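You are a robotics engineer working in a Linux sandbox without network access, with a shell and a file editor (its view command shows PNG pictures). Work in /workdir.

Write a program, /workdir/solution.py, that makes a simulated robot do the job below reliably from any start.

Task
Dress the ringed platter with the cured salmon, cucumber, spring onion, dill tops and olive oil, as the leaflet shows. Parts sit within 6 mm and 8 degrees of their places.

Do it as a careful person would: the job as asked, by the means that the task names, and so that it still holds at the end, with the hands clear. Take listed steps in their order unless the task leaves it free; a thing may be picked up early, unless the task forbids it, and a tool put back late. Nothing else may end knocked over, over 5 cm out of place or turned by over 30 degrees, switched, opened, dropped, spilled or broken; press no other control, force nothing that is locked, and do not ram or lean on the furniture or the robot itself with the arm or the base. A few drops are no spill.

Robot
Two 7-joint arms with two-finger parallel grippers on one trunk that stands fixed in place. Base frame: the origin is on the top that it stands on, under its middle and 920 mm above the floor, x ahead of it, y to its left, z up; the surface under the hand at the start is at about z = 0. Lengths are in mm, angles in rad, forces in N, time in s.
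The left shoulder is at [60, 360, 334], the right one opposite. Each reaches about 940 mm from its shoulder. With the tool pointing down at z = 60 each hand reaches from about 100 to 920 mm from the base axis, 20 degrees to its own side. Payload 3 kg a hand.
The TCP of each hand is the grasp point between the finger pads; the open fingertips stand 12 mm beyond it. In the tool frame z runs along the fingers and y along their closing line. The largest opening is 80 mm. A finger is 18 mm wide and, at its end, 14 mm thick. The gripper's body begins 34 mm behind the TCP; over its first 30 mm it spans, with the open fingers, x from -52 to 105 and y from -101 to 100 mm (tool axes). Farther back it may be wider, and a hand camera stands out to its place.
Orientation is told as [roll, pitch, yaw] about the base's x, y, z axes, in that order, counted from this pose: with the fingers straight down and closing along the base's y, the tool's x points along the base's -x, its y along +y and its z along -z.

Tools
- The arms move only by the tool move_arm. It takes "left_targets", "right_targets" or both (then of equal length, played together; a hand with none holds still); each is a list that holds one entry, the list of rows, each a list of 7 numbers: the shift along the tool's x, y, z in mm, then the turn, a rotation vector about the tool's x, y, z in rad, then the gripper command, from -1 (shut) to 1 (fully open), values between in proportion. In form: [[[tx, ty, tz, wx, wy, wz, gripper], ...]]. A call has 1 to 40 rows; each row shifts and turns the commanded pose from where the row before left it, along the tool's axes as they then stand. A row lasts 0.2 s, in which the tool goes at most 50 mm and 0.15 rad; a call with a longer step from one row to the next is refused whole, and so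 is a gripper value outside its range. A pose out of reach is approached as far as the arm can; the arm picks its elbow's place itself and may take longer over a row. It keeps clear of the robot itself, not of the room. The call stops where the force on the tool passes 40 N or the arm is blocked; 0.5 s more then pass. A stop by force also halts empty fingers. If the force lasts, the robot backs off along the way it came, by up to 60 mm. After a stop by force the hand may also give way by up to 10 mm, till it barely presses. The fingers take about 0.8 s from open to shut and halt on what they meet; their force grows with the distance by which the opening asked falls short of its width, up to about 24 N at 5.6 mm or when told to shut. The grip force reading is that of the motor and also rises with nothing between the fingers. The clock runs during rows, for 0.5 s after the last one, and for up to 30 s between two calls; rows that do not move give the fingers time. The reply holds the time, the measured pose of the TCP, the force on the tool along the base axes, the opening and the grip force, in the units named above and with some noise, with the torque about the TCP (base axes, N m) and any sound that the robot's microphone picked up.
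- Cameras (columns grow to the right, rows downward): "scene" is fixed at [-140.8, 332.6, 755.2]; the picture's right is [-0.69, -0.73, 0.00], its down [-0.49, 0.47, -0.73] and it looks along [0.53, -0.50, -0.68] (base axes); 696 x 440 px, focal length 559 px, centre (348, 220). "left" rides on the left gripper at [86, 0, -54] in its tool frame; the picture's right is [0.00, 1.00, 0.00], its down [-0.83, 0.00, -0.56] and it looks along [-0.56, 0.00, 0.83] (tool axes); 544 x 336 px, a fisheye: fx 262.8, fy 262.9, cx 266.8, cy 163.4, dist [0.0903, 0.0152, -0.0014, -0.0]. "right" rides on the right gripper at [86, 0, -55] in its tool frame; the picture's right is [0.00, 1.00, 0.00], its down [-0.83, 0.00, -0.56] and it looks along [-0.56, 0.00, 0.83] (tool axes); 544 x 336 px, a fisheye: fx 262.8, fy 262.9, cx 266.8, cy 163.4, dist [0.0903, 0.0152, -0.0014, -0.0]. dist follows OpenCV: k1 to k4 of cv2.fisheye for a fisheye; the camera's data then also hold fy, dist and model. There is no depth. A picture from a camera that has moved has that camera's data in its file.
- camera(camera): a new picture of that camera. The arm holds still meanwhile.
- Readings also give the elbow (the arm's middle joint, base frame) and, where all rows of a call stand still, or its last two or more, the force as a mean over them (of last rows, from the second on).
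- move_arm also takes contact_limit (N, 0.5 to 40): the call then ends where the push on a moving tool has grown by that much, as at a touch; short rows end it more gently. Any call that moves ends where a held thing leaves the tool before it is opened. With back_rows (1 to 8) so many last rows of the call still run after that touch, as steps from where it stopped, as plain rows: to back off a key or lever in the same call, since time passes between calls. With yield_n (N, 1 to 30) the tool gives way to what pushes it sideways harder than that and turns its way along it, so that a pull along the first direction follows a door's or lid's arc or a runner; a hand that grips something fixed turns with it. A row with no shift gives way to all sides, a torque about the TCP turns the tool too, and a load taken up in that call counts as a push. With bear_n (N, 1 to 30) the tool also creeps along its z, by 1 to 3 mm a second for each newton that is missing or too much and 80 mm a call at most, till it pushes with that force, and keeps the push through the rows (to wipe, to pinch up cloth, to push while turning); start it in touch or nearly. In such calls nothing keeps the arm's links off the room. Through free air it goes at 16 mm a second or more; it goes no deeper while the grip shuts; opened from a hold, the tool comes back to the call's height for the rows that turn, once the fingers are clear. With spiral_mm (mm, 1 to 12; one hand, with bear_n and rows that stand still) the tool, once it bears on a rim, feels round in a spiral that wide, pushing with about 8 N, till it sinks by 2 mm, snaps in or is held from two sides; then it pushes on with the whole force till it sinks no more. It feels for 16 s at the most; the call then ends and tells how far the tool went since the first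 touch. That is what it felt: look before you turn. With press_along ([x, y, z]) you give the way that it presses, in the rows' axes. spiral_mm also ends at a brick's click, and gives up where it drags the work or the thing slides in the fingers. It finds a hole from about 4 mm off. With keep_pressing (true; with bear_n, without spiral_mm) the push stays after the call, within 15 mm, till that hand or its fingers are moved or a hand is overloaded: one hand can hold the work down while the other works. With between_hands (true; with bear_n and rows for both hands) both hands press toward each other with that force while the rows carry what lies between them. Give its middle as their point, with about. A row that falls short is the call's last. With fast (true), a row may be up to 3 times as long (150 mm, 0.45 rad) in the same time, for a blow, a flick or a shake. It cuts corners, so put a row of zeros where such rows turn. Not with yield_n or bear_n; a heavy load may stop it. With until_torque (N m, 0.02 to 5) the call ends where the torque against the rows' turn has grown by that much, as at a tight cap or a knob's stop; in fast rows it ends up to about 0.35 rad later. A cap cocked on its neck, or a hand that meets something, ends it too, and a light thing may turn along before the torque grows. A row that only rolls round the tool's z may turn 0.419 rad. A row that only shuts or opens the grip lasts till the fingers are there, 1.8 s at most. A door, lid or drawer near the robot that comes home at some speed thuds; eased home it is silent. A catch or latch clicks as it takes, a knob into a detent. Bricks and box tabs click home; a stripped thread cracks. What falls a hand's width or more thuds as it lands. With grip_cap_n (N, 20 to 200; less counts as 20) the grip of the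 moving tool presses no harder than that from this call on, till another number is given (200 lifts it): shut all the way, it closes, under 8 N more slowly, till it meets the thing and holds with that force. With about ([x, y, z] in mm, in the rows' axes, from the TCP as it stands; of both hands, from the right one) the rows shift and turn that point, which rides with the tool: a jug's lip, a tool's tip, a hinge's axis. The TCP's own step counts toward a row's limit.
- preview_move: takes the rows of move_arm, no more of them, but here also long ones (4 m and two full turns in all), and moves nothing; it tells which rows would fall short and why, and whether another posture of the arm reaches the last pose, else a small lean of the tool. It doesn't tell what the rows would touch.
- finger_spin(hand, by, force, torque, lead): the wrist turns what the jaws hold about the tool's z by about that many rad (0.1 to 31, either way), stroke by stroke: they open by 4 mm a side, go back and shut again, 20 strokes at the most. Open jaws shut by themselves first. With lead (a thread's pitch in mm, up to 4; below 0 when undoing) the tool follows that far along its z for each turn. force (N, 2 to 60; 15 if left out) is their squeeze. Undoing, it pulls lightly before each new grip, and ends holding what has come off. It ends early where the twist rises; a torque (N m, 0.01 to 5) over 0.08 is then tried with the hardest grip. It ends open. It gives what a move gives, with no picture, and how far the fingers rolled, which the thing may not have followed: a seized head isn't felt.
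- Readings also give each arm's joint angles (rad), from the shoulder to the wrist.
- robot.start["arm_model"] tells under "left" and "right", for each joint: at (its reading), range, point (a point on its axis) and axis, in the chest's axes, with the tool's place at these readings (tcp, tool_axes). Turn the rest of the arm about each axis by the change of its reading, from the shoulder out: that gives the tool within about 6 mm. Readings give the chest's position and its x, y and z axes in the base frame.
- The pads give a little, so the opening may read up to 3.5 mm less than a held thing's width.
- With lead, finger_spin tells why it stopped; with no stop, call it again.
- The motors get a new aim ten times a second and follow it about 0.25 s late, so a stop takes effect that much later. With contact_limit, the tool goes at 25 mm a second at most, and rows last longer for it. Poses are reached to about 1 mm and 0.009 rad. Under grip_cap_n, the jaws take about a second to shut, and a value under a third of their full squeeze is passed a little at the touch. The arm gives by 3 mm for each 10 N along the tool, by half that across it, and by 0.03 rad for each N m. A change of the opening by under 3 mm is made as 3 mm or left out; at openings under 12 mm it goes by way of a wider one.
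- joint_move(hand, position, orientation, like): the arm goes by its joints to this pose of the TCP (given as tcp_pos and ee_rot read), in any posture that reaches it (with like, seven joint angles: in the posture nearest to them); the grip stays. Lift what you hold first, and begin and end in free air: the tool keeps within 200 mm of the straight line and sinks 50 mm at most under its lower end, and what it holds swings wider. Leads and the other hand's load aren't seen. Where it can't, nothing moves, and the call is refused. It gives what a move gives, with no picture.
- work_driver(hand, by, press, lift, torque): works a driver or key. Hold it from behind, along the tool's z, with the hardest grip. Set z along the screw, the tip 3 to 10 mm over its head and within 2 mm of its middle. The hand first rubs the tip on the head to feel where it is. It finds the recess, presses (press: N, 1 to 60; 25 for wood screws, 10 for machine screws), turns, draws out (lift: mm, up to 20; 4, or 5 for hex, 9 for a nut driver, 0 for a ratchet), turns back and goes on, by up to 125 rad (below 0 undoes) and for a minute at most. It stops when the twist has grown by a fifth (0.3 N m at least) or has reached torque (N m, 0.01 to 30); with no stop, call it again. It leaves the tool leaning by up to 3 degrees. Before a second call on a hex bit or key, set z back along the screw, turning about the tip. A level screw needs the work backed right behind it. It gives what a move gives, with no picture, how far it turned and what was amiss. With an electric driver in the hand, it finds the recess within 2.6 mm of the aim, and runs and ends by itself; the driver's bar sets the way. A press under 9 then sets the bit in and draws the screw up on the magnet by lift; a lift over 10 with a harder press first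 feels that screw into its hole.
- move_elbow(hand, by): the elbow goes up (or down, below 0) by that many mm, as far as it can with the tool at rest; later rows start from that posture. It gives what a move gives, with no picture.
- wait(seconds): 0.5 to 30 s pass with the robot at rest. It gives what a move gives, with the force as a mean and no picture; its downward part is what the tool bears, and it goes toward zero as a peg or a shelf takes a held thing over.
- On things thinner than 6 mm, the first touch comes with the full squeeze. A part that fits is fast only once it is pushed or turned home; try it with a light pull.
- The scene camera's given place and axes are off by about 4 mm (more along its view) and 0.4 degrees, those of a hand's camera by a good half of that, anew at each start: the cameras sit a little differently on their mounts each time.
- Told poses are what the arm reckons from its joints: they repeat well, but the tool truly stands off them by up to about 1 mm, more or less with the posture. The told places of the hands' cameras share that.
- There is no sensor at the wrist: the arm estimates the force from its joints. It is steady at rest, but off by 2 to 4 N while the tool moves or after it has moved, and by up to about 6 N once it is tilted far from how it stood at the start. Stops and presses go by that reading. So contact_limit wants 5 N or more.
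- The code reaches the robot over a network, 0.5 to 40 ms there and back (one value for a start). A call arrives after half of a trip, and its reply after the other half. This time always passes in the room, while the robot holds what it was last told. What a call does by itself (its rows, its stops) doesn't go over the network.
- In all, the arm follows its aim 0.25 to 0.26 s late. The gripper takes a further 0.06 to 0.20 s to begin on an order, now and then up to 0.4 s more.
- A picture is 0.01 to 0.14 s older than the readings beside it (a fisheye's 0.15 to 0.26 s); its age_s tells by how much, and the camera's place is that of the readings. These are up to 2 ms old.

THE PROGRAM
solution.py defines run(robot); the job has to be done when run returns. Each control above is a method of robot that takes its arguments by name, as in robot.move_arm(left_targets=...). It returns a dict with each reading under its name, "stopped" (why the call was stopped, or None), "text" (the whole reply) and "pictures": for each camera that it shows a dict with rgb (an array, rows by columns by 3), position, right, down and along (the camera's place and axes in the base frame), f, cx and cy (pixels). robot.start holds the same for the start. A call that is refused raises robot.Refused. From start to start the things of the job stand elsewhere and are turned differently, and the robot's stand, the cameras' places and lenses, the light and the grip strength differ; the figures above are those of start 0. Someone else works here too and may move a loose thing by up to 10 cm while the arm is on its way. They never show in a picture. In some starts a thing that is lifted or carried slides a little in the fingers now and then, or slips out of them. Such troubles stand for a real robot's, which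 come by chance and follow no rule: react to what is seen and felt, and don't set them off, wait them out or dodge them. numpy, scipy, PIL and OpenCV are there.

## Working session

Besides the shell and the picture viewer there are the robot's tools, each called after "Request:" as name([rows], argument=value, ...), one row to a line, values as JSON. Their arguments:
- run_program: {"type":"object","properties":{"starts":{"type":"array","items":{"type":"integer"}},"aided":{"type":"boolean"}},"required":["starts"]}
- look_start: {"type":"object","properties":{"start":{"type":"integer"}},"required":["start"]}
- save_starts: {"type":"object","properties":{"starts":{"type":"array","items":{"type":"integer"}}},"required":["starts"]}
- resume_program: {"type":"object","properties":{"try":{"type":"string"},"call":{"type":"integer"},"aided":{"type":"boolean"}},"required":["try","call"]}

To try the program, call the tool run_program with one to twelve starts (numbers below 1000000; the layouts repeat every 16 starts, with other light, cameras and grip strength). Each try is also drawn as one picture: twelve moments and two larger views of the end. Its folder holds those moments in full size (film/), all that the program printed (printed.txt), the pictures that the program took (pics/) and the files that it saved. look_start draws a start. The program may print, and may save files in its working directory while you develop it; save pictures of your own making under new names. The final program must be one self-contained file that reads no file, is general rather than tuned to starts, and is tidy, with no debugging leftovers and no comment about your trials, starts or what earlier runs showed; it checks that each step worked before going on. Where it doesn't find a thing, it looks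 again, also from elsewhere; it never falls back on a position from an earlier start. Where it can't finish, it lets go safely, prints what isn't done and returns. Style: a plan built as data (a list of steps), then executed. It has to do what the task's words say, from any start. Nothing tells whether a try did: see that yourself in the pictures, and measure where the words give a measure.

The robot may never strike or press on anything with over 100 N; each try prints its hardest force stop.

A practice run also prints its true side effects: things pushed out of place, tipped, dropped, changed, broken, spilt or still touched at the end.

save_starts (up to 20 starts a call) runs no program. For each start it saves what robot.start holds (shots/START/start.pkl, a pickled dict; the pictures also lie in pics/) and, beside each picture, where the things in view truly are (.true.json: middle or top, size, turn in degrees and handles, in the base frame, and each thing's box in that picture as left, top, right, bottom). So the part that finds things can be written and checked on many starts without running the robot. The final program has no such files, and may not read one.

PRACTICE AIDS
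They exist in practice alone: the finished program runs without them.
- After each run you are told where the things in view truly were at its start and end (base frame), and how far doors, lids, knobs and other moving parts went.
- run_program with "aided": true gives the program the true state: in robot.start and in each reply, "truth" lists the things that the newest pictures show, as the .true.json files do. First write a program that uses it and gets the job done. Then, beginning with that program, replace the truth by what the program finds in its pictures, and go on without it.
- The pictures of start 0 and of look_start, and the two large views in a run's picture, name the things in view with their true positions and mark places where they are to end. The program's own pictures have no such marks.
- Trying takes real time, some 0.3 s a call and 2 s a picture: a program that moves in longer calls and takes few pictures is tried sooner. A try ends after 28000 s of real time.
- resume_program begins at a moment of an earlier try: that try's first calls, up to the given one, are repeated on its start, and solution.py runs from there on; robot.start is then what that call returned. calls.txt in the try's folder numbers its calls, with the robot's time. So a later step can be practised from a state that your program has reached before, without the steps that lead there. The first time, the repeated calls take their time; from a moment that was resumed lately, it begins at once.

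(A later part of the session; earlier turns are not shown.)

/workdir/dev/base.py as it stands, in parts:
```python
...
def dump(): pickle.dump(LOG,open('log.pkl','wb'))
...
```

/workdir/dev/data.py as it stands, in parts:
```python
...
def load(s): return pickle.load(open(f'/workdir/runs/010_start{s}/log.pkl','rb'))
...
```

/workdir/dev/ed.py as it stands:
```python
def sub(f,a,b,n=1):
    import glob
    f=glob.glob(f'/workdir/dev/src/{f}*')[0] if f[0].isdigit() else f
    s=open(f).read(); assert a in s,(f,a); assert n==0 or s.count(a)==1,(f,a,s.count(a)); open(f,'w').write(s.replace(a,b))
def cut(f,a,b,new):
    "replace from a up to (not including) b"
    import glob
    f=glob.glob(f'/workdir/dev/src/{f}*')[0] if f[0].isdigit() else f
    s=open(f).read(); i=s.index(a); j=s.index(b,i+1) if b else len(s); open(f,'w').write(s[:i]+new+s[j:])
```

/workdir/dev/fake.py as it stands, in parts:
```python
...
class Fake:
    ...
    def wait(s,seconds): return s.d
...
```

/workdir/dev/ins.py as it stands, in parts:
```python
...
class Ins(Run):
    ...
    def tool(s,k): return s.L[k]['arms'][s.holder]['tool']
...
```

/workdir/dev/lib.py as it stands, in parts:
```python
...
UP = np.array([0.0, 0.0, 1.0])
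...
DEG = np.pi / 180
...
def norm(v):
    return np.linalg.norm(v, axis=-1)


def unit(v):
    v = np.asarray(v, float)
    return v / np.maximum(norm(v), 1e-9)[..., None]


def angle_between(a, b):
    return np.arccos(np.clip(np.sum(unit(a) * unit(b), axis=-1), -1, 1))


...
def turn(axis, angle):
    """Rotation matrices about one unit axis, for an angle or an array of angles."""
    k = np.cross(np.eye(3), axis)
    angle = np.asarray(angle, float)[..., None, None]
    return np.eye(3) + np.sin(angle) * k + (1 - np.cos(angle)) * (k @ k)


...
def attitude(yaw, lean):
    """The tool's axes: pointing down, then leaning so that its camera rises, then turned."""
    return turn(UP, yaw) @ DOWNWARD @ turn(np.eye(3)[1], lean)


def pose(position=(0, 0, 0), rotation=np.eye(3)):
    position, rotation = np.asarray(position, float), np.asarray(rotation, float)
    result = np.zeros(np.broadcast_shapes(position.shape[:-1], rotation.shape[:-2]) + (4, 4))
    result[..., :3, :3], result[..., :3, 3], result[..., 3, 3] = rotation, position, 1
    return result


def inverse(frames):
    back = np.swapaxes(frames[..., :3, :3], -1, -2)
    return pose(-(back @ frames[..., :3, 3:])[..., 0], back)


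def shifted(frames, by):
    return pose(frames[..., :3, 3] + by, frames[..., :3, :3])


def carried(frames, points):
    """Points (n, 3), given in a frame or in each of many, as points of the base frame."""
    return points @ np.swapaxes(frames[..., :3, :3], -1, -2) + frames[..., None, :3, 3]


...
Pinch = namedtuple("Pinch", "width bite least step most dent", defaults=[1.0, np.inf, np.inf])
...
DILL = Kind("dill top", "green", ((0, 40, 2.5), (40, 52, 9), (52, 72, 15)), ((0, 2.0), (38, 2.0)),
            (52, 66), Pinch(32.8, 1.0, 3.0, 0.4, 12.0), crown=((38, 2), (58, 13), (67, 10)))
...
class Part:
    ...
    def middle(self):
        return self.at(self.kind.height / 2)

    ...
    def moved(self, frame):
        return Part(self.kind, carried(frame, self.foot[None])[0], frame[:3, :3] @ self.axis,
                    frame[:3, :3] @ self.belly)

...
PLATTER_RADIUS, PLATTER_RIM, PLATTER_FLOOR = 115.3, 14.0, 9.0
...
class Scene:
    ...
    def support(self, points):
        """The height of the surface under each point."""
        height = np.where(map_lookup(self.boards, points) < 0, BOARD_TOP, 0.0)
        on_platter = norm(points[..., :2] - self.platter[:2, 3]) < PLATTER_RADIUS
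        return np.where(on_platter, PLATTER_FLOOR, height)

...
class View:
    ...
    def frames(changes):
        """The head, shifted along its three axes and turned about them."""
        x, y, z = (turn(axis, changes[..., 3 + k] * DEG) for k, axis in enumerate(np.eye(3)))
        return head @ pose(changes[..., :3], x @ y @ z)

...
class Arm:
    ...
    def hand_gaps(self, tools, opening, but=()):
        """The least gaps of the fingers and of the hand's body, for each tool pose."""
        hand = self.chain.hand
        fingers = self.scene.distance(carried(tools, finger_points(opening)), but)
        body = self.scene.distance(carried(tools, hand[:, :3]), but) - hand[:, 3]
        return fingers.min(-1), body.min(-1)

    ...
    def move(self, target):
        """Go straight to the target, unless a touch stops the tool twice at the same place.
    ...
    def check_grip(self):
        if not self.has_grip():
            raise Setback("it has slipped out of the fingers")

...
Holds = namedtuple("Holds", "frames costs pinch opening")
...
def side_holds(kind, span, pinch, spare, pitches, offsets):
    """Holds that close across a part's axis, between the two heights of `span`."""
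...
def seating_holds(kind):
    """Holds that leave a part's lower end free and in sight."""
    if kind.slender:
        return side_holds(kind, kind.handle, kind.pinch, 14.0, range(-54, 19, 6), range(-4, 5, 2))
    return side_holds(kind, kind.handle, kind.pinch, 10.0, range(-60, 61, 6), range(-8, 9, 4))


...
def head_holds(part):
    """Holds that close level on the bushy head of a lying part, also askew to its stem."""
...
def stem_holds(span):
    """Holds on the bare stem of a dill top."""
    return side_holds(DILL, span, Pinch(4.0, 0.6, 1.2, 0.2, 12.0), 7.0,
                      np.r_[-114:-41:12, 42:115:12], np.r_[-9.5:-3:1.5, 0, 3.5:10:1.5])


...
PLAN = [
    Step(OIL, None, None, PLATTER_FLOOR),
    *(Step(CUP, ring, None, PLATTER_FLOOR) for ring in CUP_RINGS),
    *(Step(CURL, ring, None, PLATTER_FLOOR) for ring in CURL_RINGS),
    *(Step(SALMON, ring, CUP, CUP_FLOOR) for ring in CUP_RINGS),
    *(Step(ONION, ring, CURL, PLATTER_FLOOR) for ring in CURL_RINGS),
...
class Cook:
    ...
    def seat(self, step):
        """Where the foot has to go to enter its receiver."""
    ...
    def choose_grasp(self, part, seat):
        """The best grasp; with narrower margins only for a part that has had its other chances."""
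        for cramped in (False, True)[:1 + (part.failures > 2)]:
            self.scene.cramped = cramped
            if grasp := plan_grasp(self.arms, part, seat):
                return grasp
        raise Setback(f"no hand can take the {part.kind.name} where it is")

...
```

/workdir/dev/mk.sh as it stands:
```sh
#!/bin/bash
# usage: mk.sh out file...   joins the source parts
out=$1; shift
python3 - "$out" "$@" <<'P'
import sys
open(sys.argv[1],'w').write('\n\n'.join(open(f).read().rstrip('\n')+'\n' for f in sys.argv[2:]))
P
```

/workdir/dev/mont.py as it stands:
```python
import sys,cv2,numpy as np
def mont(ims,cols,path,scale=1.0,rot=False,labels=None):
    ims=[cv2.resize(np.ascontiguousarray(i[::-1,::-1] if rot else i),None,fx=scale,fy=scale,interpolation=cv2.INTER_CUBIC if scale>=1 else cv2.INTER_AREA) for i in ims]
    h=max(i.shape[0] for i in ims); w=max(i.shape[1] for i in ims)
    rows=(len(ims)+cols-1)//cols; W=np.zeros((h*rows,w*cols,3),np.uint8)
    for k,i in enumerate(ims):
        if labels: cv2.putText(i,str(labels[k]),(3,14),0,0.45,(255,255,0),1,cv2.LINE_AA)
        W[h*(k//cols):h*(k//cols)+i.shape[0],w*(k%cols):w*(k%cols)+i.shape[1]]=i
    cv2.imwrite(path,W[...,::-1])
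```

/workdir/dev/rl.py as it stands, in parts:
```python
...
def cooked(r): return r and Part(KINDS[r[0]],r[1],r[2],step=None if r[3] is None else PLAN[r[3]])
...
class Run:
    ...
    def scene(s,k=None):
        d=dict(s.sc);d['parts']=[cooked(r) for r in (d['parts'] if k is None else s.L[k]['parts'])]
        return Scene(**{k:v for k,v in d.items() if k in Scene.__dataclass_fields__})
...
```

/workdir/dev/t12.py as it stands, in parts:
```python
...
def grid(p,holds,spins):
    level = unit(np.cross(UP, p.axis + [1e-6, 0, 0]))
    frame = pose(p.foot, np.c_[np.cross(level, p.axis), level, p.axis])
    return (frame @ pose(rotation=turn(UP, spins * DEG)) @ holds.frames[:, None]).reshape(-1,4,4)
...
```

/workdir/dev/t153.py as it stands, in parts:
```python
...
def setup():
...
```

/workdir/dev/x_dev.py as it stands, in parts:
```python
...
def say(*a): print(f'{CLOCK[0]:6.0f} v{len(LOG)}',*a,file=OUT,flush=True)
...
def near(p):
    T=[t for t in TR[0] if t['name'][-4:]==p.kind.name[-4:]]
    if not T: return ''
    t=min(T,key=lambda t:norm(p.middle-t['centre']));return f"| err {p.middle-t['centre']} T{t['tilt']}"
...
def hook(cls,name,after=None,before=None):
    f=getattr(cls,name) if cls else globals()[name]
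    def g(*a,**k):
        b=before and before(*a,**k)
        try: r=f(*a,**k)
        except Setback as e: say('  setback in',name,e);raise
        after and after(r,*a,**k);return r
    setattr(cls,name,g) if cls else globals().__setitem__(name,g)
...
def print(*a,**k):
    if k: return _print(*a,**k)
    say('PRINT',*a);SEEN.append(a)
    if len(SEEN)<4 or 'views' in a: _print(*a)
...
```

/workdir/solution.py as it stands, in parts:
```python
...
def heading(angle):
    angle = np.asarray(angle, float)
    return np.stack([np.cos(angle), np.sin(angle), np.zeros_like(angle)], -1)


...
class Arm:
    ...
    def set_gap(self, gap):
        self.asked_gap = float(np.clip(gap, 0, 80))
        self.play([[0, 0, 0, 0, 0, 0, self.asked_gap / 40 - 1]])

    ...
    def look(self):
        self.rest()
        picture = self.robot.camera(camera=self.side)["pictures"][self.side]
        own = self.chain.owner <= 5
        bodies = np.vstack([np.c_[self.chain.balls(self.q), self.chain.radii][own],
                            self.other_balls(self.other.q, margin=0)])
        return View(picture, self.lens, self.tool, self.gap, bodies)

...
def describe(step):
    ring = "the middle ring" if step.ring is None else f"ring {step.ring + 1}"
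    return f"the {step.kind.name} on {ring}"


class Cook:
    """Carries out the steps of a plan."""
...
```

```bash
cd /workdir/dev; export OMP_NUM_THREADS=1; cat > t154.py <<'E'
from t153 import *
r,c,sc=setup();base=list(sc.parts)
for n in (13,14,15):
    part=Part(DILL,np.array([328.3,-88.3,49.2]),unit([4.3,7.7,-4.7]));part.belly=unit(part.axis*part.axis[2]-UP)
    sc.parts[:]=base[:n]+[part]
    for name,holds in (('s0',stem_holds((0,20))),('s16',stem_holds((16,38))),('head',head_holds(part))):
        arm=c.arms[0]
        level = unit(np.cross(UP, part.axis + [1e-6, 0, 0]))
        frame = pose(part.foot, np.c_[np.cross(level, part.axis), level, part.axis])
        spins = np.r_[-60:61:5, 120:241:5]
        tools = (frame @ pose(rotation=turn(UP, spins * DEG)) @ holds.frames[:, None]).reshape(-1,4,4)
        tools=tools[angle_between(tools[:,:3,2],-UP)<66*DEG]
        f,b=arm.hand_gaps(tools,holds.opening,[part])
        m=np.minimum(f-1,b-4);k=m.argmax()
        print(n,name,len(tools),(f>1).sum(),(b>4).sum(),(m>0).sum(),f[k],b[k],tools[k,:3,3],tools[k,:3,2]*10)
E
python3 t154.py
```

```text
13 s0 14094 0 3217 0 -1.0130641771716355 4.3459849567560305 [335.7 -83.3  54.7] [-3.5  1.6 -9.2]
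13 s16 14491 0 1004 0 -6.419277107461433 -2.9745920234331393 [345.9 -56.7  40.7] [ -0.3  -0.6 -10. ]
13 head 26760 0 908 0 -2.2155932291147735 6.852272359309854 [352.4 -44.1  27.8] [ 1.5  0.9 -9.9]
14 s0 14094 0 2104 0 -3.9165764362660056 8.991625320234917 [329.4 -79.7  55. ] [-0.1 -7.  -7.1]
14 s16 14491 0 934 0 -6.420853191125261 -3.5530850647814916 [347.3 -57.6  40.6] [-5.6 -7.1 -4.3]
14 head 26760 0 861 0 -2.2155932291147735 6.852272359309854 [352.4 -44.1  27.8] [ 1.5  0.9 -9.9]
15 s0 14094 0 6 0 -3.6890827159131057 -2.266291618559137 [330.2 -79.9  55.2] [-1.7 -7.9 -5.9]
15 s16 14491 0 67 0 -6.420853191125261 -3.5530850647814916 [347.3 -57.6  40.6] [-5.6 -7.1 -4.3]
15 head 26760 0 499 0 -3.979026873989511 -0.6788395226510957 [352.8 -43.4  27.9] [  0.7  -0.4 -10. ]
```

```bash
cd /workdir/dev; export OMP_NUM_THREADS=1; cat > t155.py <<'E'
from rl import *
import os
out=[]
for f in sorted(glob.glob('/workdir/runs/*/log.pkl')):
    name=f.split('/')[-2]
    try: r=Run(name)
    except Exception as e: continue
    seen=[]
    for k,e in enumerate(r.L):
        try:
            P=[cooked(x) for x in e['parts']];m=r.sc['platter'][:3,3]
        except Exception: continue
        for p in P:
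            if p.step is None and p.kind.slender and norm((p.middle-m)[:2])<125 and p.tilt>25*DEG and all(norm(p.middle-s)>12 for s in seen):
                seen.append(p.middle);print(name,k,p.kind.name[:5],p.foot-m,p.axis*10,sum(q.kind is DILL and q.step is not None for q in P));out.append((name,k,p.kind.name,p.foot-m,p.axis))
pickle.dump(out,open('fallen.pkl','wb'))
E
time python3 t155.py
```

```text
037_start111 272 sprin [-34.7 -36.2  41.4] [ 5.1 -5.1 -6.9] 2
037_start111 272 sprin [-55.9 -63.6  36.9] [ 4.5 -3.4 -8.3] 2
041_start102 431 dill  [15.3 63.  43.4] [-7.2 -6.  -3.6] 2
041_start115 454 dill  [-56.3 -92.4  14.5] [-6.7  7.3  1.6] 2
041_start115 488 dill  [-14.9 -61.3  71.3] [ 2.2 -2.4 -9.5] 2
053_start135 307 dill  [-64.   85.   51.1] [ 2.1 -9.5 -2.5] 1
053_start135 342 dill  [-78.4  72.2  13.9] [6.5 7.5 0.9] 2
053_start135 452 sprin [-43.   30.1  68.5] [-1.3  1.4 -9.8] 2
053_start137 452 dill  [43.5  0.4 49.7] [-6.8  6.5 -3.4] 1
053_start138 151 sprin [-45.3  49.2  36.1] [ 5.1  0.8 -8.5] 0
053_start138 171 sprin [-11.6  58.4  44.8] [-6.   1.5 -7.9] 0
055_start151 284 dill  [-14.8 -98.7  37.1] [-1.   9.8  1.7] 2
055_start151 291 dill  [  0.2 -54.7  98.9] [-3.1  2.8 -9.1] 2
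058_start183 209 dill  [-15.   92.   41.5] [ 2.5 -9.5 -2. ] 1
059_start175 307 dill  [73.6 83.4 15.7] [ 7.8 -6.3 -0.2] 1
059_start175 397 sprin [-55.6  48.8  54.2] [ 0.   3.7 -9.3] 2
059_start177 226 dill  [-43.7 138.8   1.5] [ 7.4 -5.8  3.3] 2
059_start179 275 dill  [-53.1 -87.5  11.6] [ 9.6 -1.5  2.5] 2
059_start180 365 dill  [-59.5 -43.3  19.7] [ 1.4 -7.7  6.3] 2
059_start186 250 dill  [22.4 89.8 49.5] [ 8.4 -2.5 -4.8] 0
059_start187 383 sprin [-31.6  87.2  41.9] [  0.7  -0.3 -10. ] 2
064_start230 333 sprin [-53.3  39.1  64.7] [ 2.6 -3.4 -9. ] 2
067_start249 202 dill  [53.3  7.2 38.1] [-9.7 -2.5 -0.2] 0
067_start251 314 dill  [-73.5 127.2   8.7] [ 8.  -5.5  2.2] 1
068_start209 208 dill  [52.8 58.9 70.4] [-4.3 -6.2 -6.5] 0
real	0m46.132s
user	0m9.416s
sys	0m4.508s
```

```bash
cd /workdir/dev; export OMP_NUM_THREADS=1; cp -r src src_084; cat > t156.py <<'E'
from t153 import *
F=[((15.3,63,43.4),(-.72,-.6,-.36)),((-56.3,-92.4,14.5),(-.67,.73,.16)),((-64,85,51),(.21,-.95,-.25)),((-78.4,72.2,13.9),(.65,.75,.09)),((43.5,.4,49.7),(-.68,.65,-.34)),
((-14.8,-98.7,37.1),(-.1,.98,.17)),((-15,92,41.5),(.25,-.95,-.2)),((73.6,83.4,15.7),(.78,-.63,-.02)),((-53.1,-87.5,11.6),(.96,-.15,.25)),((-59.5,-43.3,19.7),(.14,-.77,.63)),
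((22.4,89.8,49.5),(.84,-.25,-.48)),((53.3,7.2,38.1),(-.97,-.25,-.02)),((52.8,58.9,70.4),(-.43,-.62,-.65)),((-21.7,31.7,49.2),(.43,.77,-.47))]
def sh(span,over,skews=(0,)):
    kind=DILL;pinch=Pinch(4.0, 0.6, 1.2, 0.2, 12.0);pitches=np.r_[-138:-41:12, 42:139:12];offsets=np.r_[-9.5:-3:1.5, 0, 3.5:10:1.5]
    low, high = span
    pitch, height, offset = (grid.ravel() for grid in np.meshgrid(np.array(pitches) * DEG, np.arange(high + 6, low + 4-over, -2.7), offsets))
    frames = pose(np.c_[offset, 0 * offset, height], attitude(0, pitch))
    x, _, z = np.moveaxis(carried(inverse(frames), UP * np.arange(low, high + 1)[:, None]), -1, 0)
    contact = ((np.abs(x) < 8) & (z > -7.5) & (z < 10)).sum(-1)
    fr=frames[contact>=6]
    return Holds(np.concatenate([fr@pose(rotation=turn(UP,s*DEG)) for s in skews]),None,pinch,11+4*(len(skews)>1))
if __name__=='__main__':
  r,c,sc=setup();base=list(sc.parts);m=sc.platter[:3,3];arm=c.arms[0]
  for i,(f,a) in enumerate(F):
    part=Part(DILL,m+f,unit(a));row=[]
    level = unit(np.cross(UP, part.axis + [1e-6, 0, 0]))
    frame = pose(part.foot, np.c_[np.cross(level, part.axis), level, part.axis])
    spins = np.r_[-40:41:10, 140:221:10] if part.tilt > 60 * DEG else np.arange(0, 360, 15)
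    for name,holds in (('seat',seating_holds(DILL)),('head',head_holds(part)),('s16',stem_holds((16,38))),('s0',stem_holds((0,20))),('tip',sh((0,6),7)),('skew',sh((0,6),7,(-25,25)))):
        tools = (frame @ pose(rotation=turn(UP, spins * DEG)) @ holds.frames[:, None]).reshape(-1,4,4)
        tools=tools[angle_between(tools[:,:3,2],-UP)<66*DEG]
        sc.parts[:]=base[:13]+[part]
        if not len(tools): row.append(f'{name}: -');continue
        ff,b=arm.hand_gaps(tools,holds.opening,[part]);M=np.minimum(ff-1,b-4);t=tools[M>-3];res=[M.max()]
        for d in ((13,),(13,14)):
            sc.parts[:]=base[:13]+[base[j] for j in d]+[part]
            if len(t): ff,b=arm.hand_gaps(t,holds.opening,[part]);res.append(np.minimum(ff-1,b-4).max())
        row.append(f'{name}:'+'/'.join(f'{x:.0f}' for x in res))
    print(i,'  '.join(f'{x:17}' for x in row))
E
time python3 t156.py
```

```text
0 seat:-22           head:-7            s16:-4             s0:3/3/-0          tip:2/2/-0         skew:2/2/1       
1 seat:-3            head:5/5/5         s16:2/2/2          s0:-2/-2/-2        tip:-3             skew:-3/-3/-3    
2 seat:-16           head:3/3/-1        s16:1/1/-2         s0:9/9/5           tip:12/12/10       skew:15/15/14    
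3 seat:-5            head:3/3/3         s16:-0/-0/-1       s0:-3/-3/-28       tip:-4             skew:-4          
4 seat:-13           head:-5            s16:1/0/-0         s0:6/3/3           tip:4/4/2          skew:7/6/6       
5 seat:1/-17/-17     head:3/3/3         s16:-2/-2/-2       s0:8/8/8           tip:11/11/11       skew:12/12/12    
6 seat:-12           head:-5            s16:-4             s0:2/1/1           tip:6/6/6          skew:9/9/9       
7 seat:-11           head:3/3/3         s16:-1/-3/-3       s0:-1/-2/-2        tip:-2/-2/-2       skew:-2/-3/-3    
8 seat:-3            head:-3            s16:-6             s0:-9              tip:-8             skew:-6          
9 seat:19/19/19      head:19/19/19      s16:0/0/0          s0:-4              tip:-5             skew:-2/-2/-2    
10 seat:-11           head:1/0/0         s16:0/0/0          s0:3/3/3           tip:3/3/3          skew:8/8/8       
11 seat:-7            head:-2/-2/-2      s16:1/1/-3         s0:3/3/-3          tip:-2/-16/-16     skew:-1/-14/-14  
12 seat: -            head:-3/-27/-27    s16:4/-0/-8        s0:-2/-2/-4        tip:-0/-0/-0       skew:3/3/3       
13 seat:-12           head:-3            s16:-7             s0:-2/-29/-29      tip:-0/-1/-6       skew:4/4/-2      
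real	1m34.175s
user	1m27.431s
sys	0m6.298s
```

```bash
cd /workdir/dev; cat x_dev.py; echo ------; cat x_dill.py | head -70; echo -----; grep -n camera ../runs/084_start327/calls.txt | sed -n '194,213p' | tr '\n' ' '; ls -t x_*.py
```

```text
# ---- development wrapper
import pickle,time,sys,copy,traceback
np.set_printoptions(precision=1,suppress=True,linewidth=200)
LOG=[];TR=[[]];CLOCK=[0];OUT=open('dev.txt','w')
def say(*a): print(f'{CLOCK[0]:6.0f} v{len(LOG)}',*a,file=OUT,flush=True)
def pp(p): return f'{p.kind.name[-4:]} {p.middle} t{p.tilt/DEG:.0f}' if p else 'None'
def near(p):
    T=[t for t in TR[0] if t['name'][-4:]==p.kind.name[-4:]]
    if not T: return ''
    t=min(T,key=lambda t:norm(p.middle-t['centre']));return f"| err {p.middle-t['centre']} T{t['tilt']}"
def ang(a,b): return round((np.degrees(np.arctan2(a[1],a[0])-np.arctan2(b[1],b[0]))+180)%360-180)
def raw(p): return p and (p.kind.name,p.foot,p.axis,p.step and PLAN.index(p.step))
def hook(cls,name,after=None,before=None):
    f=getattr(cls,name) if cls else globals()[name]
    def g(*a,**k):
        b=before and before(*a,**k)
        try: r=f(*a,**k)
        except Setback as e: say('  setback in',name,e);raise
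        after and after(r,*a,**k);return r
    setattr(cls,name,g) if cls else globals().__setitem__(name,g)
_run=run;_print=print;SEEN=[]
def print(*a,**k):
    if k: return _print(*a,**k)
    say('PRINT',*a);SEEN.append(a)
    if len(SEEN)<4 or 'views' in a: _print(*a)
def run(robot):
    t0=time.time();C=[]
    for n in ('camera','move_arm','joint_move','wait'):
        def w(f=getattr(robot,n),n=n,**k):
            d=f(**k);CLOCK[0]=d.get('time',CLOCK[0])
            if n=='camera': TR[0]=d.get('truth') or []
            if d.get('stopped'): say('  STOP',n,d['stopped'][11:75])
            return d
        setattr(robot,n,w)
    hook(Cook,'__init__',lambda r,s,*a:C.append(s))
    def view(r,s,picture,lens,tool,gap,bodies):
        arm=[a for a in C[0].arms if a.lens is lens][0];sc=C[0].scene
        tag=[f.name for f in traceback.extract_stack() if f.name not in('g','view','look','look_at','<listcomp>')][-3:]
        LOG.append(dict(picture=dict(picture,rgb=cv2.imencode('.png',picture['rgb'])[1]),tool=tool,gap=gap,bodies=bodies.astype(np.float32),tag=tag,side=arm.side,truth=TR[0],time=CLOCK[0],
            parts=[raw(p) for p in sc.parts],arms={a.side:dict(tool=a.tool,q=a.q,gap=a.gap,load=raw(a.load),opening=a.opening) for a in C[0].arms},step=STEP[0]))
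    STEP=[None];hook(View,'__init__',view)
    def st(s,step): STEP[0]=PLAN.index(step);s.is_done(step) or say('==',describe(step))
    hook(Cook,'attempt',before=st)
    hook(Lookout,'sweep',lambda r,s,*a:say('sweep',len(s.scene.parts),[pp(p) for p in s.scene.loose_parts()]))
    hook(Lookout,'inspect',lambda r,s,p:say('inspect',pp(r),r and near(r),'n',len(s.scene.parts)))
    hook(Lookout,'search_round',lambda r,s,p:say('search',p,len(s.scene.parts),pp(s.scene.parts[-1])))
    def desc(g,arms,p,seat):
        t=g.approach.tool;l=p.moved(inverse(t));h=carried(inverse(p.frame),t[None,:3,3])[0]
        say(f"plan {g.arm.side} {type(g.goal).__name__}{getattr(g.goal,'standing','')} cost {g.cost:.1f} lean {angle_between(t[:3,2],-UP)/DEG*np.sign(t[2,0]):.0f} axis {np.degrees(np.arctan2(l.axis[0],-l.axis[2])):.0f} h {h[2]:.0f} off {norm(h[:2]):.0f} w {g.holds.pinch.width}")
    hook(Cook,'choose_grasp',desc)
    hook(Arm,'set_gap',lambda r,s,*a:traceback.extract_stack()[-3].name=='squeeze' and (s.grip_force>.5 or s.asked_gap<33) and say('squeeze ask %.1f gap'%s.asked_gap,s.gap,'F',s.grip_force))
    hook(Arm,'move',lambda r,s,t,*a,**k:r>.8 and say('move short',(s.tool-t)[:3,3],'F',s.grip_force))
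    hook(Arm,'travel');hook(Arm,'travel_to_any');hook(Cook,'take');hook(Cook,'deliver')
    def ft(r,guess,views,scene,doubt,but=()):
        who=traceback.extract_stack()[-3].name
        if who in('grip','measure_seated','measure_load'): say(' fit',who,'moved',r[0].middle-guess.middle,'%.0f deg a%.2f'%(angle_between(r[0].axis,guess.axis)/DEG,r[1]),pp(r[0]),near(r[0]))
    hook(None,'fit',ft)
    def state(arm,p=None):
        if p is None: robot.camera(camera=arm.other.side);p=arm.load.moved(arm.tool)
        T=[t for t in TR[0] if norm((np.array(t['centre'])-p.middle)[:2])<20];b=unit(p.belly*[1,1,0]);F=np.array([b,np.cross(UP,b)])
        d=[t for t in T if 'dill' in t['name']];s=[t for t in T if 'salmon' in t['name']]
        o=min((C[0].place(q) for q in PLAN[1:]),key=lambda q:norm((q-p.middle)[:2]))
        return ' '.join(f"{t['name'][0]} T{t['tilt']} {F@(t['centre']-o)} z{t['centre'][2]:.0f}" for t in d+s)
    hook(None,'measure_planted',lambda r,p,roll,vs:say('after',state(None,p).replace(' s T',' m%.1f s T'%(p.tilt/DEG if r else -1)) if TR[0] else 'm%.1f'%(p.tilt/DEG if r else -1),'ring',[i for i in (0,2,4) if norm(C[0].place(PLAN[13+i//2])-roll.foot)<20],'off',min((p.middle-C[0].place(q) for q in PLAN[13:]),key=norm),'roll',min((roll.foot-C[0].place(q) for q in PLAN[13:]),key=norm)[:2],'yaw',ang(bushy_side(p),[1,0]),'dir',ang(p.axis,bushy_side(p)),'spin',[ang(heading(t['yaw']*DEG),bushy_side(p)) for t in TR[0] if 'dill' in t['name'] and norm(p.middle-t['centre'])<25]))
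    hook(None,'plan_regrip',lambda g,arms,p:desc(g,arms,p,None))
    hook(Cook,'lower',lambda r,s,arm,t:arm.load.kind is DILL and TR[0] and say('lowered',state(arm)))
    def lg(s,arm,way):
        l=arm.load
        if l.kind is DILL:
            if l.moved(arm.tool).tilt<.3 and TR[0]: say('before',state(arm))
            T=[t for t in TR[0] if 'dill' in t['name'] and norm(t['centre']-l.moved(arm.tool).middle)<40];sd=np.degrees(np.arctan2(arm.tool[1,0],arm.tool[0,0]));b=l.moved(arm.tool).belly
            say(f"release {arm.side} side {sd:.0f} gap {arm.gap} stem y {l.at(58)[1]:.1f} belly {(np.degrees(np.arctan2(b[1],b[0]))-sd+180)%360-180:.0f} spin",T and round((T[0]['yaw']-sd+180)%360-180))
    hook(Cook,'let_go',before=lg)
    hook(None,'is_gone',lambda r,p,*a:r and say('GONE',pp(p),traceback.extract_stack()[-3].name))
    EXTRA(locals())
    try: _run(robot)
    except Exception: say(traceback.format_exc());print(traceback.format_exc()[-600:])
    finally:
        sc=dict(vars(C[0].scene));sc['parts']=[raw(p) for p in sc['parts']]
        pickle.dump((LOG[:70],sc,{a.side:(a.lens.correction,a.lens.white) for a in C[0].arms}),open('log.pkl','wb'));[pickle.dump(LOG[i:i+70],open(f'log_{i:03d}.pkl','wb')) for i in range(70,len(LOG),70)];print(len(LOG),'views',round(time.time()-t0),'s');OUT.close()
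def EXTRA(env): pass
------
def EXTRA(env):
    rb=env['robot'];rng=np.random.default_rng(int(abs(rb.start['left_tcp_pos'][0]*1000+rb.start['pictures']['left']['f']*1e4))%100000)
    PLAN[:]=[s for s in PLAN if s.ring==0];state=env['state']
    old=Cook.deliver
    def deliver(self,arm,step):
        if step.kind is not DILL: return old(self,arm,step)
        seat=self.seat(step);delivery=self.bring(arm,seat);planned=delivery.tool;rec=self.receiver(step)
        watchers=self.post_watcher(arm,delivery,seat.foot+(seat.depth+10)*UP)
        def true(n): return min((t for t in TR[0] if n in t['name']),key=lambda t:norm((t['centre']-seat.foot)[:2]))
        def go(t): arm.play(arm.rows(t))
        for trial in range(16):
            try:
                for _ in range(3):
                    target=self.line_up(arm,step,planned,watchers);up=shifted(target,37*UP);c=norm((up-arm.tool)[:3,3]);go(up)
                    if c<3.5: break
                go(target);belly=unit(arm.load.moved(target).belly*[1,1,0])
                # push the roll back to its first place
                back=(self.place(step)-2*belly-self.seat(step).foot)*[1,1,0]
                if norm(back)>1.5:
                    go(shifted(target,back+2.3*unit(back)));go(shifted(target,back));go(shifted(target,back+37*UP))
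                    rb.camera(camera=arm.other.side);rec.foot[:2]=true('salmon')['centre'][:2]
                    target=self.line_up(arm,step,planned,watchers);go(shifted(target,37*UP));go(target)
                d,press,two,shift=rng.choice([0,20,40,60]),rng.choice([1,2.]),rng.integers(2),rng.choice([3.2,4])
                t=shifted(target,shift*turn(UP,d*DEG)@belly);go(t);go(shifted(t,-press*UP))
                a=state(arm);A=true('dill');F=arm.grip_force
                if two: arm.set_gap(arm.asked_gap+3.05);rb.wait(seconds=1.5);g=arm.gap;m=state(arm)
                else: m=g=''
                arm.set_gap(47);rb.wait(seconds=20);b=state(arm);B=true('dill')
                say('EXP',d,press,two,shift,F,g,'|',a,'|',m,'|',b,'|',round((B['yaw']-np.degrees(np.arctan2(belly[1],belly[0])))%360))
                if B['tilt']>12: break
                rec.foot[:2]=true('salmon')['centre'][:2]
                off=turn(UP,(B['yaw']-60)*DEG)@[2.9,0,0];way=unit((B['centre']-off-rec.foot)*[1,1,0]);axis=unit(UP+B['tilt']*DEG*way)
                part=Part(DILL,rec.foot+2.35*way+30*UP-30*axis,axis);now=arm.load.moved(t)
                rot=swing(now.axis,axis);go(pose(part.foot+.3*UP,rot)@pose(-now.foot)@t)
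                arm.squeeze(seating_holds(DILL));go(shifted(arm.tool,1.5*UP))
                go(pose(rec.foot+2*UP)@pose(-now.foot)@t);go(shifted(arm.tool,36*UP))
            except Setback as e: say('EXP fail',e);break
        self.attempts[step]=99;arm.load=None;Cook.step_back=lambda s:0;Lookout.look_over_platter=lambda s:0
    Cook.deliver=deliver
-----
966:966 1311.3 s camera 969:969 1313.3 s camera 973:973 1315.9 s camera 978:978 1319.8 s camera 981:981 1321.8 s camera 986:986 1326.7 s camera 990:990 1335.3 s camera 993:993 1340.0 s camera 996:996 1343.9 s camera 999:999 1346.8 s camera 1002:1002 1350.5 s camera 1005:1005 1354.9 s camera 1008:1008 1358.3 s camera 1011:1011 1362.8 s camera 1014:1014 1365.2 s camera 1017:1017 1367.4 s camera 1020:1020 1371.0 s camera 1023:1023 1374.5 s camera 1026:1026 1380.2 s camera 1029:1029 1406.1 s camera x_ab.py
x_soft.py
x_wrong.py
x_cup.py
x_dev.py
x_push.py
x_back.py
x_exp.py
x_dill.py
x_collect.py
x_cal2.py
x_cal.py
```

```bash
cd /workdir/dev; export OMP_NUM_THREADS=1; cat > e.py <<'E'
from ed import sub
sub('70','''def side_holds(kind, span, pinch, spare, pitches, offsets):''','''def side_holds(kind, span, pinch, spare, pitches, offsets, overhang=0.0):''')
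sub('70','''np.arange(high + 6, low + 4, -2.7), offsets))''','''np.arange(high + 6, low + 4 - overhang, -2.7), offsets))''')
sub('70','''def stem_holds(span):
    """Holds on the bare stem of a dill top."""
    return side_holds(DILL, span, Pinch(4.0, 0.6, 1.2, 0.2, 12.0), 7.0,
                      np.r_[-114:-41:12, 42:115:12], np.r_[-9.5:-3:1.5, 0, 3.5:10:1.5])
''','''def stem_holds(span, pitches=np.arange(42, 115, 12), overhang=0.0):
    """Holds on the bare stem of a dill top."""
    return side_holds(DILL, span, Pinch(4.0, 0.6, 1.2, 0.2, 12.0), 7.0,
                      np.r_[-pitches[::-1], pitches], np.r_[-9.5:-3:1.5, 0, 3.5:10:1.5], overhang)


def tip_holds():
    """Holds on the very end of a dill top's stem, also a little askew to it."""
    holds, skews = stem_holds((0, 8), np.arange(78, 139, 12), 7.0), np.arange(-20, 21, 10) * DEG
    pivots = pose(carried(inverse(holds.frames), 4 * UP[None]))
    frames = holds.frames[:, None] @ pivots @ pose(rotation=turn(UP, skews)) @ inverse(pivots)
    costs = holds.costs[:, None] + 25 * skews ** 2
    return Holds(frames.reshape(-1, 4, 4), costs.ravel(), holds.pinch, holds.opening + 1)
''')
sub('70','''        options += [(holds, False)
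                    for holds in (head_holds(part), stem_holds((16, 38)), stem_holds((0, 20)))]
''','''        options += [(holds, False)
                    for holds in (head_holds(part), stem_holds((16, 38)), stem_holds((0, 20)))]
        options += [(tip_holds(), False)] * int(part.foot[2] > 2 * PLATTER_RIM)
''')
sub('85','''        """The best grasp; with narrower margins only for a part that has had its other chances."""
        for cramped in (False, True)[:1 + (part.failures > 2)]:
''','''        """The best grasp; with narrower margins only for a part that has had its other chances.

        One that has fallen on the platter gets none, for the room there only grows less.
        """
        last_chance = part.failures > 2 or self.scene.support(part.middle[None])[0] == PLATTER_FLOOR
        for cramped in (False, True) if last_chance else (False,):
''')
sub('85','''            arm.move(shifted(target, (seat.depth + height) * UP))
''','''            arm.move(shifted(target, (seat.depth + height) * UP))
            arm.check_grip()
''')
E
python3 e.py; ./mk.sh lib.py src/*.py; awk 'length>100' lib.py; cat > t157.py <<'E'
from t156 import *
import sys
r,c,sc=setup();base=list(sc.parts);m=sc.platter[:3,3]
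for i,rot,ds in eval(sys.argv[1]):
    f,a=F[i];R=turn(UP,rot*DEG)
    part=Part(DILL,m+R@f,R@unit(a));part.belly=unit(part.axis*part.axis[2]-UP);part.failures=1
    sc.parts[:]=base[:13]+[base[j] for j in ds]+[part];t=time.time()
    try:
        g=c.choose_grasp(part,c.seat(PLAN[-1]));l=part.moved(inverse(g.approach.tool))
        print(i,rot,ds,'cramped',sc.cramped,g.arm.side,'open',g.holds.opening,'foot',l.foot,'axis',l.axis*10,'z',g.approach.tool[:3,2]*10,round(g.cost,1),round(time.time()-t))
    except Setback as e: print(i,rot,ds,e,round(time.time()-t))
E
python3 t157.py "[(13,0,(13,)),(13,0,(13,15)),(13,120,(13,14)),(13,-120,())]" & python3 t157.py "[(13,-120,(14,15)),(0,0,(13,15)),(11,0,(14,15)),(12,0,(13,14))]"; wait
```

```text
13 -120 (14, 15) cramped False right open 12.0 foot [0.4 0.7 9.5] axis [-9.8 -1.7  0. ] z [-5.2  2.  -8.3] 12.3 47
0 0 (13, 15) cramped False right open 11.0 foot [7.1 0.  9.5] axis [-10.  -0.  -0.] z [ 4.3  0.2 -9. ] 9.5 21
11 0 (14, 15) cramped False right open 11.0 foot [-24.3  -0.   -0.4] axis [9.1 0.  4.1] z [-4.2  0.6 -9.1] 12.4 20
12 0 (13, 14) cramped False right open 12.0 foot [ 4.1  0.5 -0.7] axis [ 6.6 -1.2  7.4] z [ 1.7 -3.4 -9.2] 16.5 49
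13 0 (13,) cramped False right open 12.0 foot [-2.3  0.7  9.5] axis [-9.8 -1.7 -0. ] z [ 0.8 -5.5 -8.3] 12.8 44
13 0 (13, 15) cramped False right open 12.0 foot [-2.3  0.7  9.5] axis [-9.8 -1.7 -0. ] z [ 0.8 -5.5 -8.3] 12.8 48
13 120 (13, 14) cramped False right open 12.0 foot [-2.4  1.4  9.5] axis [-9.4 -3.4  0. ] z [ 4.6  1.8 -8.7] 14.9 48
13 -120 () cramped False right open 12.0 foot [-2.2 -0.   9.5] axis [-10.  -0.  -0.] z [-2.4  4.  -8.8] 12.0 41
```

```bash
cd /workdir/dev; cat > x_drop.py <<'E'
ATTEMPTS=5
def EXTRA(env):
    rb=env['robot'];rng=np.random.default_rng(int(abs(rb.start['left_tcp_pos'][0]*1000+rb.start['pictures']['left']['f']*1e4))%100000)
    todo={PLAN[12],*PLAN[13:]};old=Cook.line_up
    def line_up(self,arm,step,planned,views):
        target=old(self,arm,step,planned,views)
        if step in todo:
            todo.remove(step)
            off=rng.uniform(5,12)*heading(rng.uniform(0,6.3))
            arm.move(shifted(target,off+(self.seat(step).depth+rng.uniform(12,35))*UP))
            g=arm.asked_gap;arm.set_gap(g+14);rb.wait(seconds=2);arm.set_gap(g);say('DROP',describe(step))
        return target
    Cook.line_up=line_up
    Cook.straighten_dill=lambda s:0
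    hook(Cook,'take',lambda r,s,p,g:g.holds.pinch.width<5 and (g.arm.look(),say('STEM taken F',g.arm.grip_force,near(g.arm.load.moved(g.arm.tool)))))
    hook(Cook,'choose_grasp',lambda g,s,p,seat:say('opening',g.holds.opening,'cramped',s.scene.cramped))
E
./mk.sh ../solution.py src/*.py x_dev.py x_drop.py; python3 -m py_compile ../solution.py
```

```text
(no output)
```

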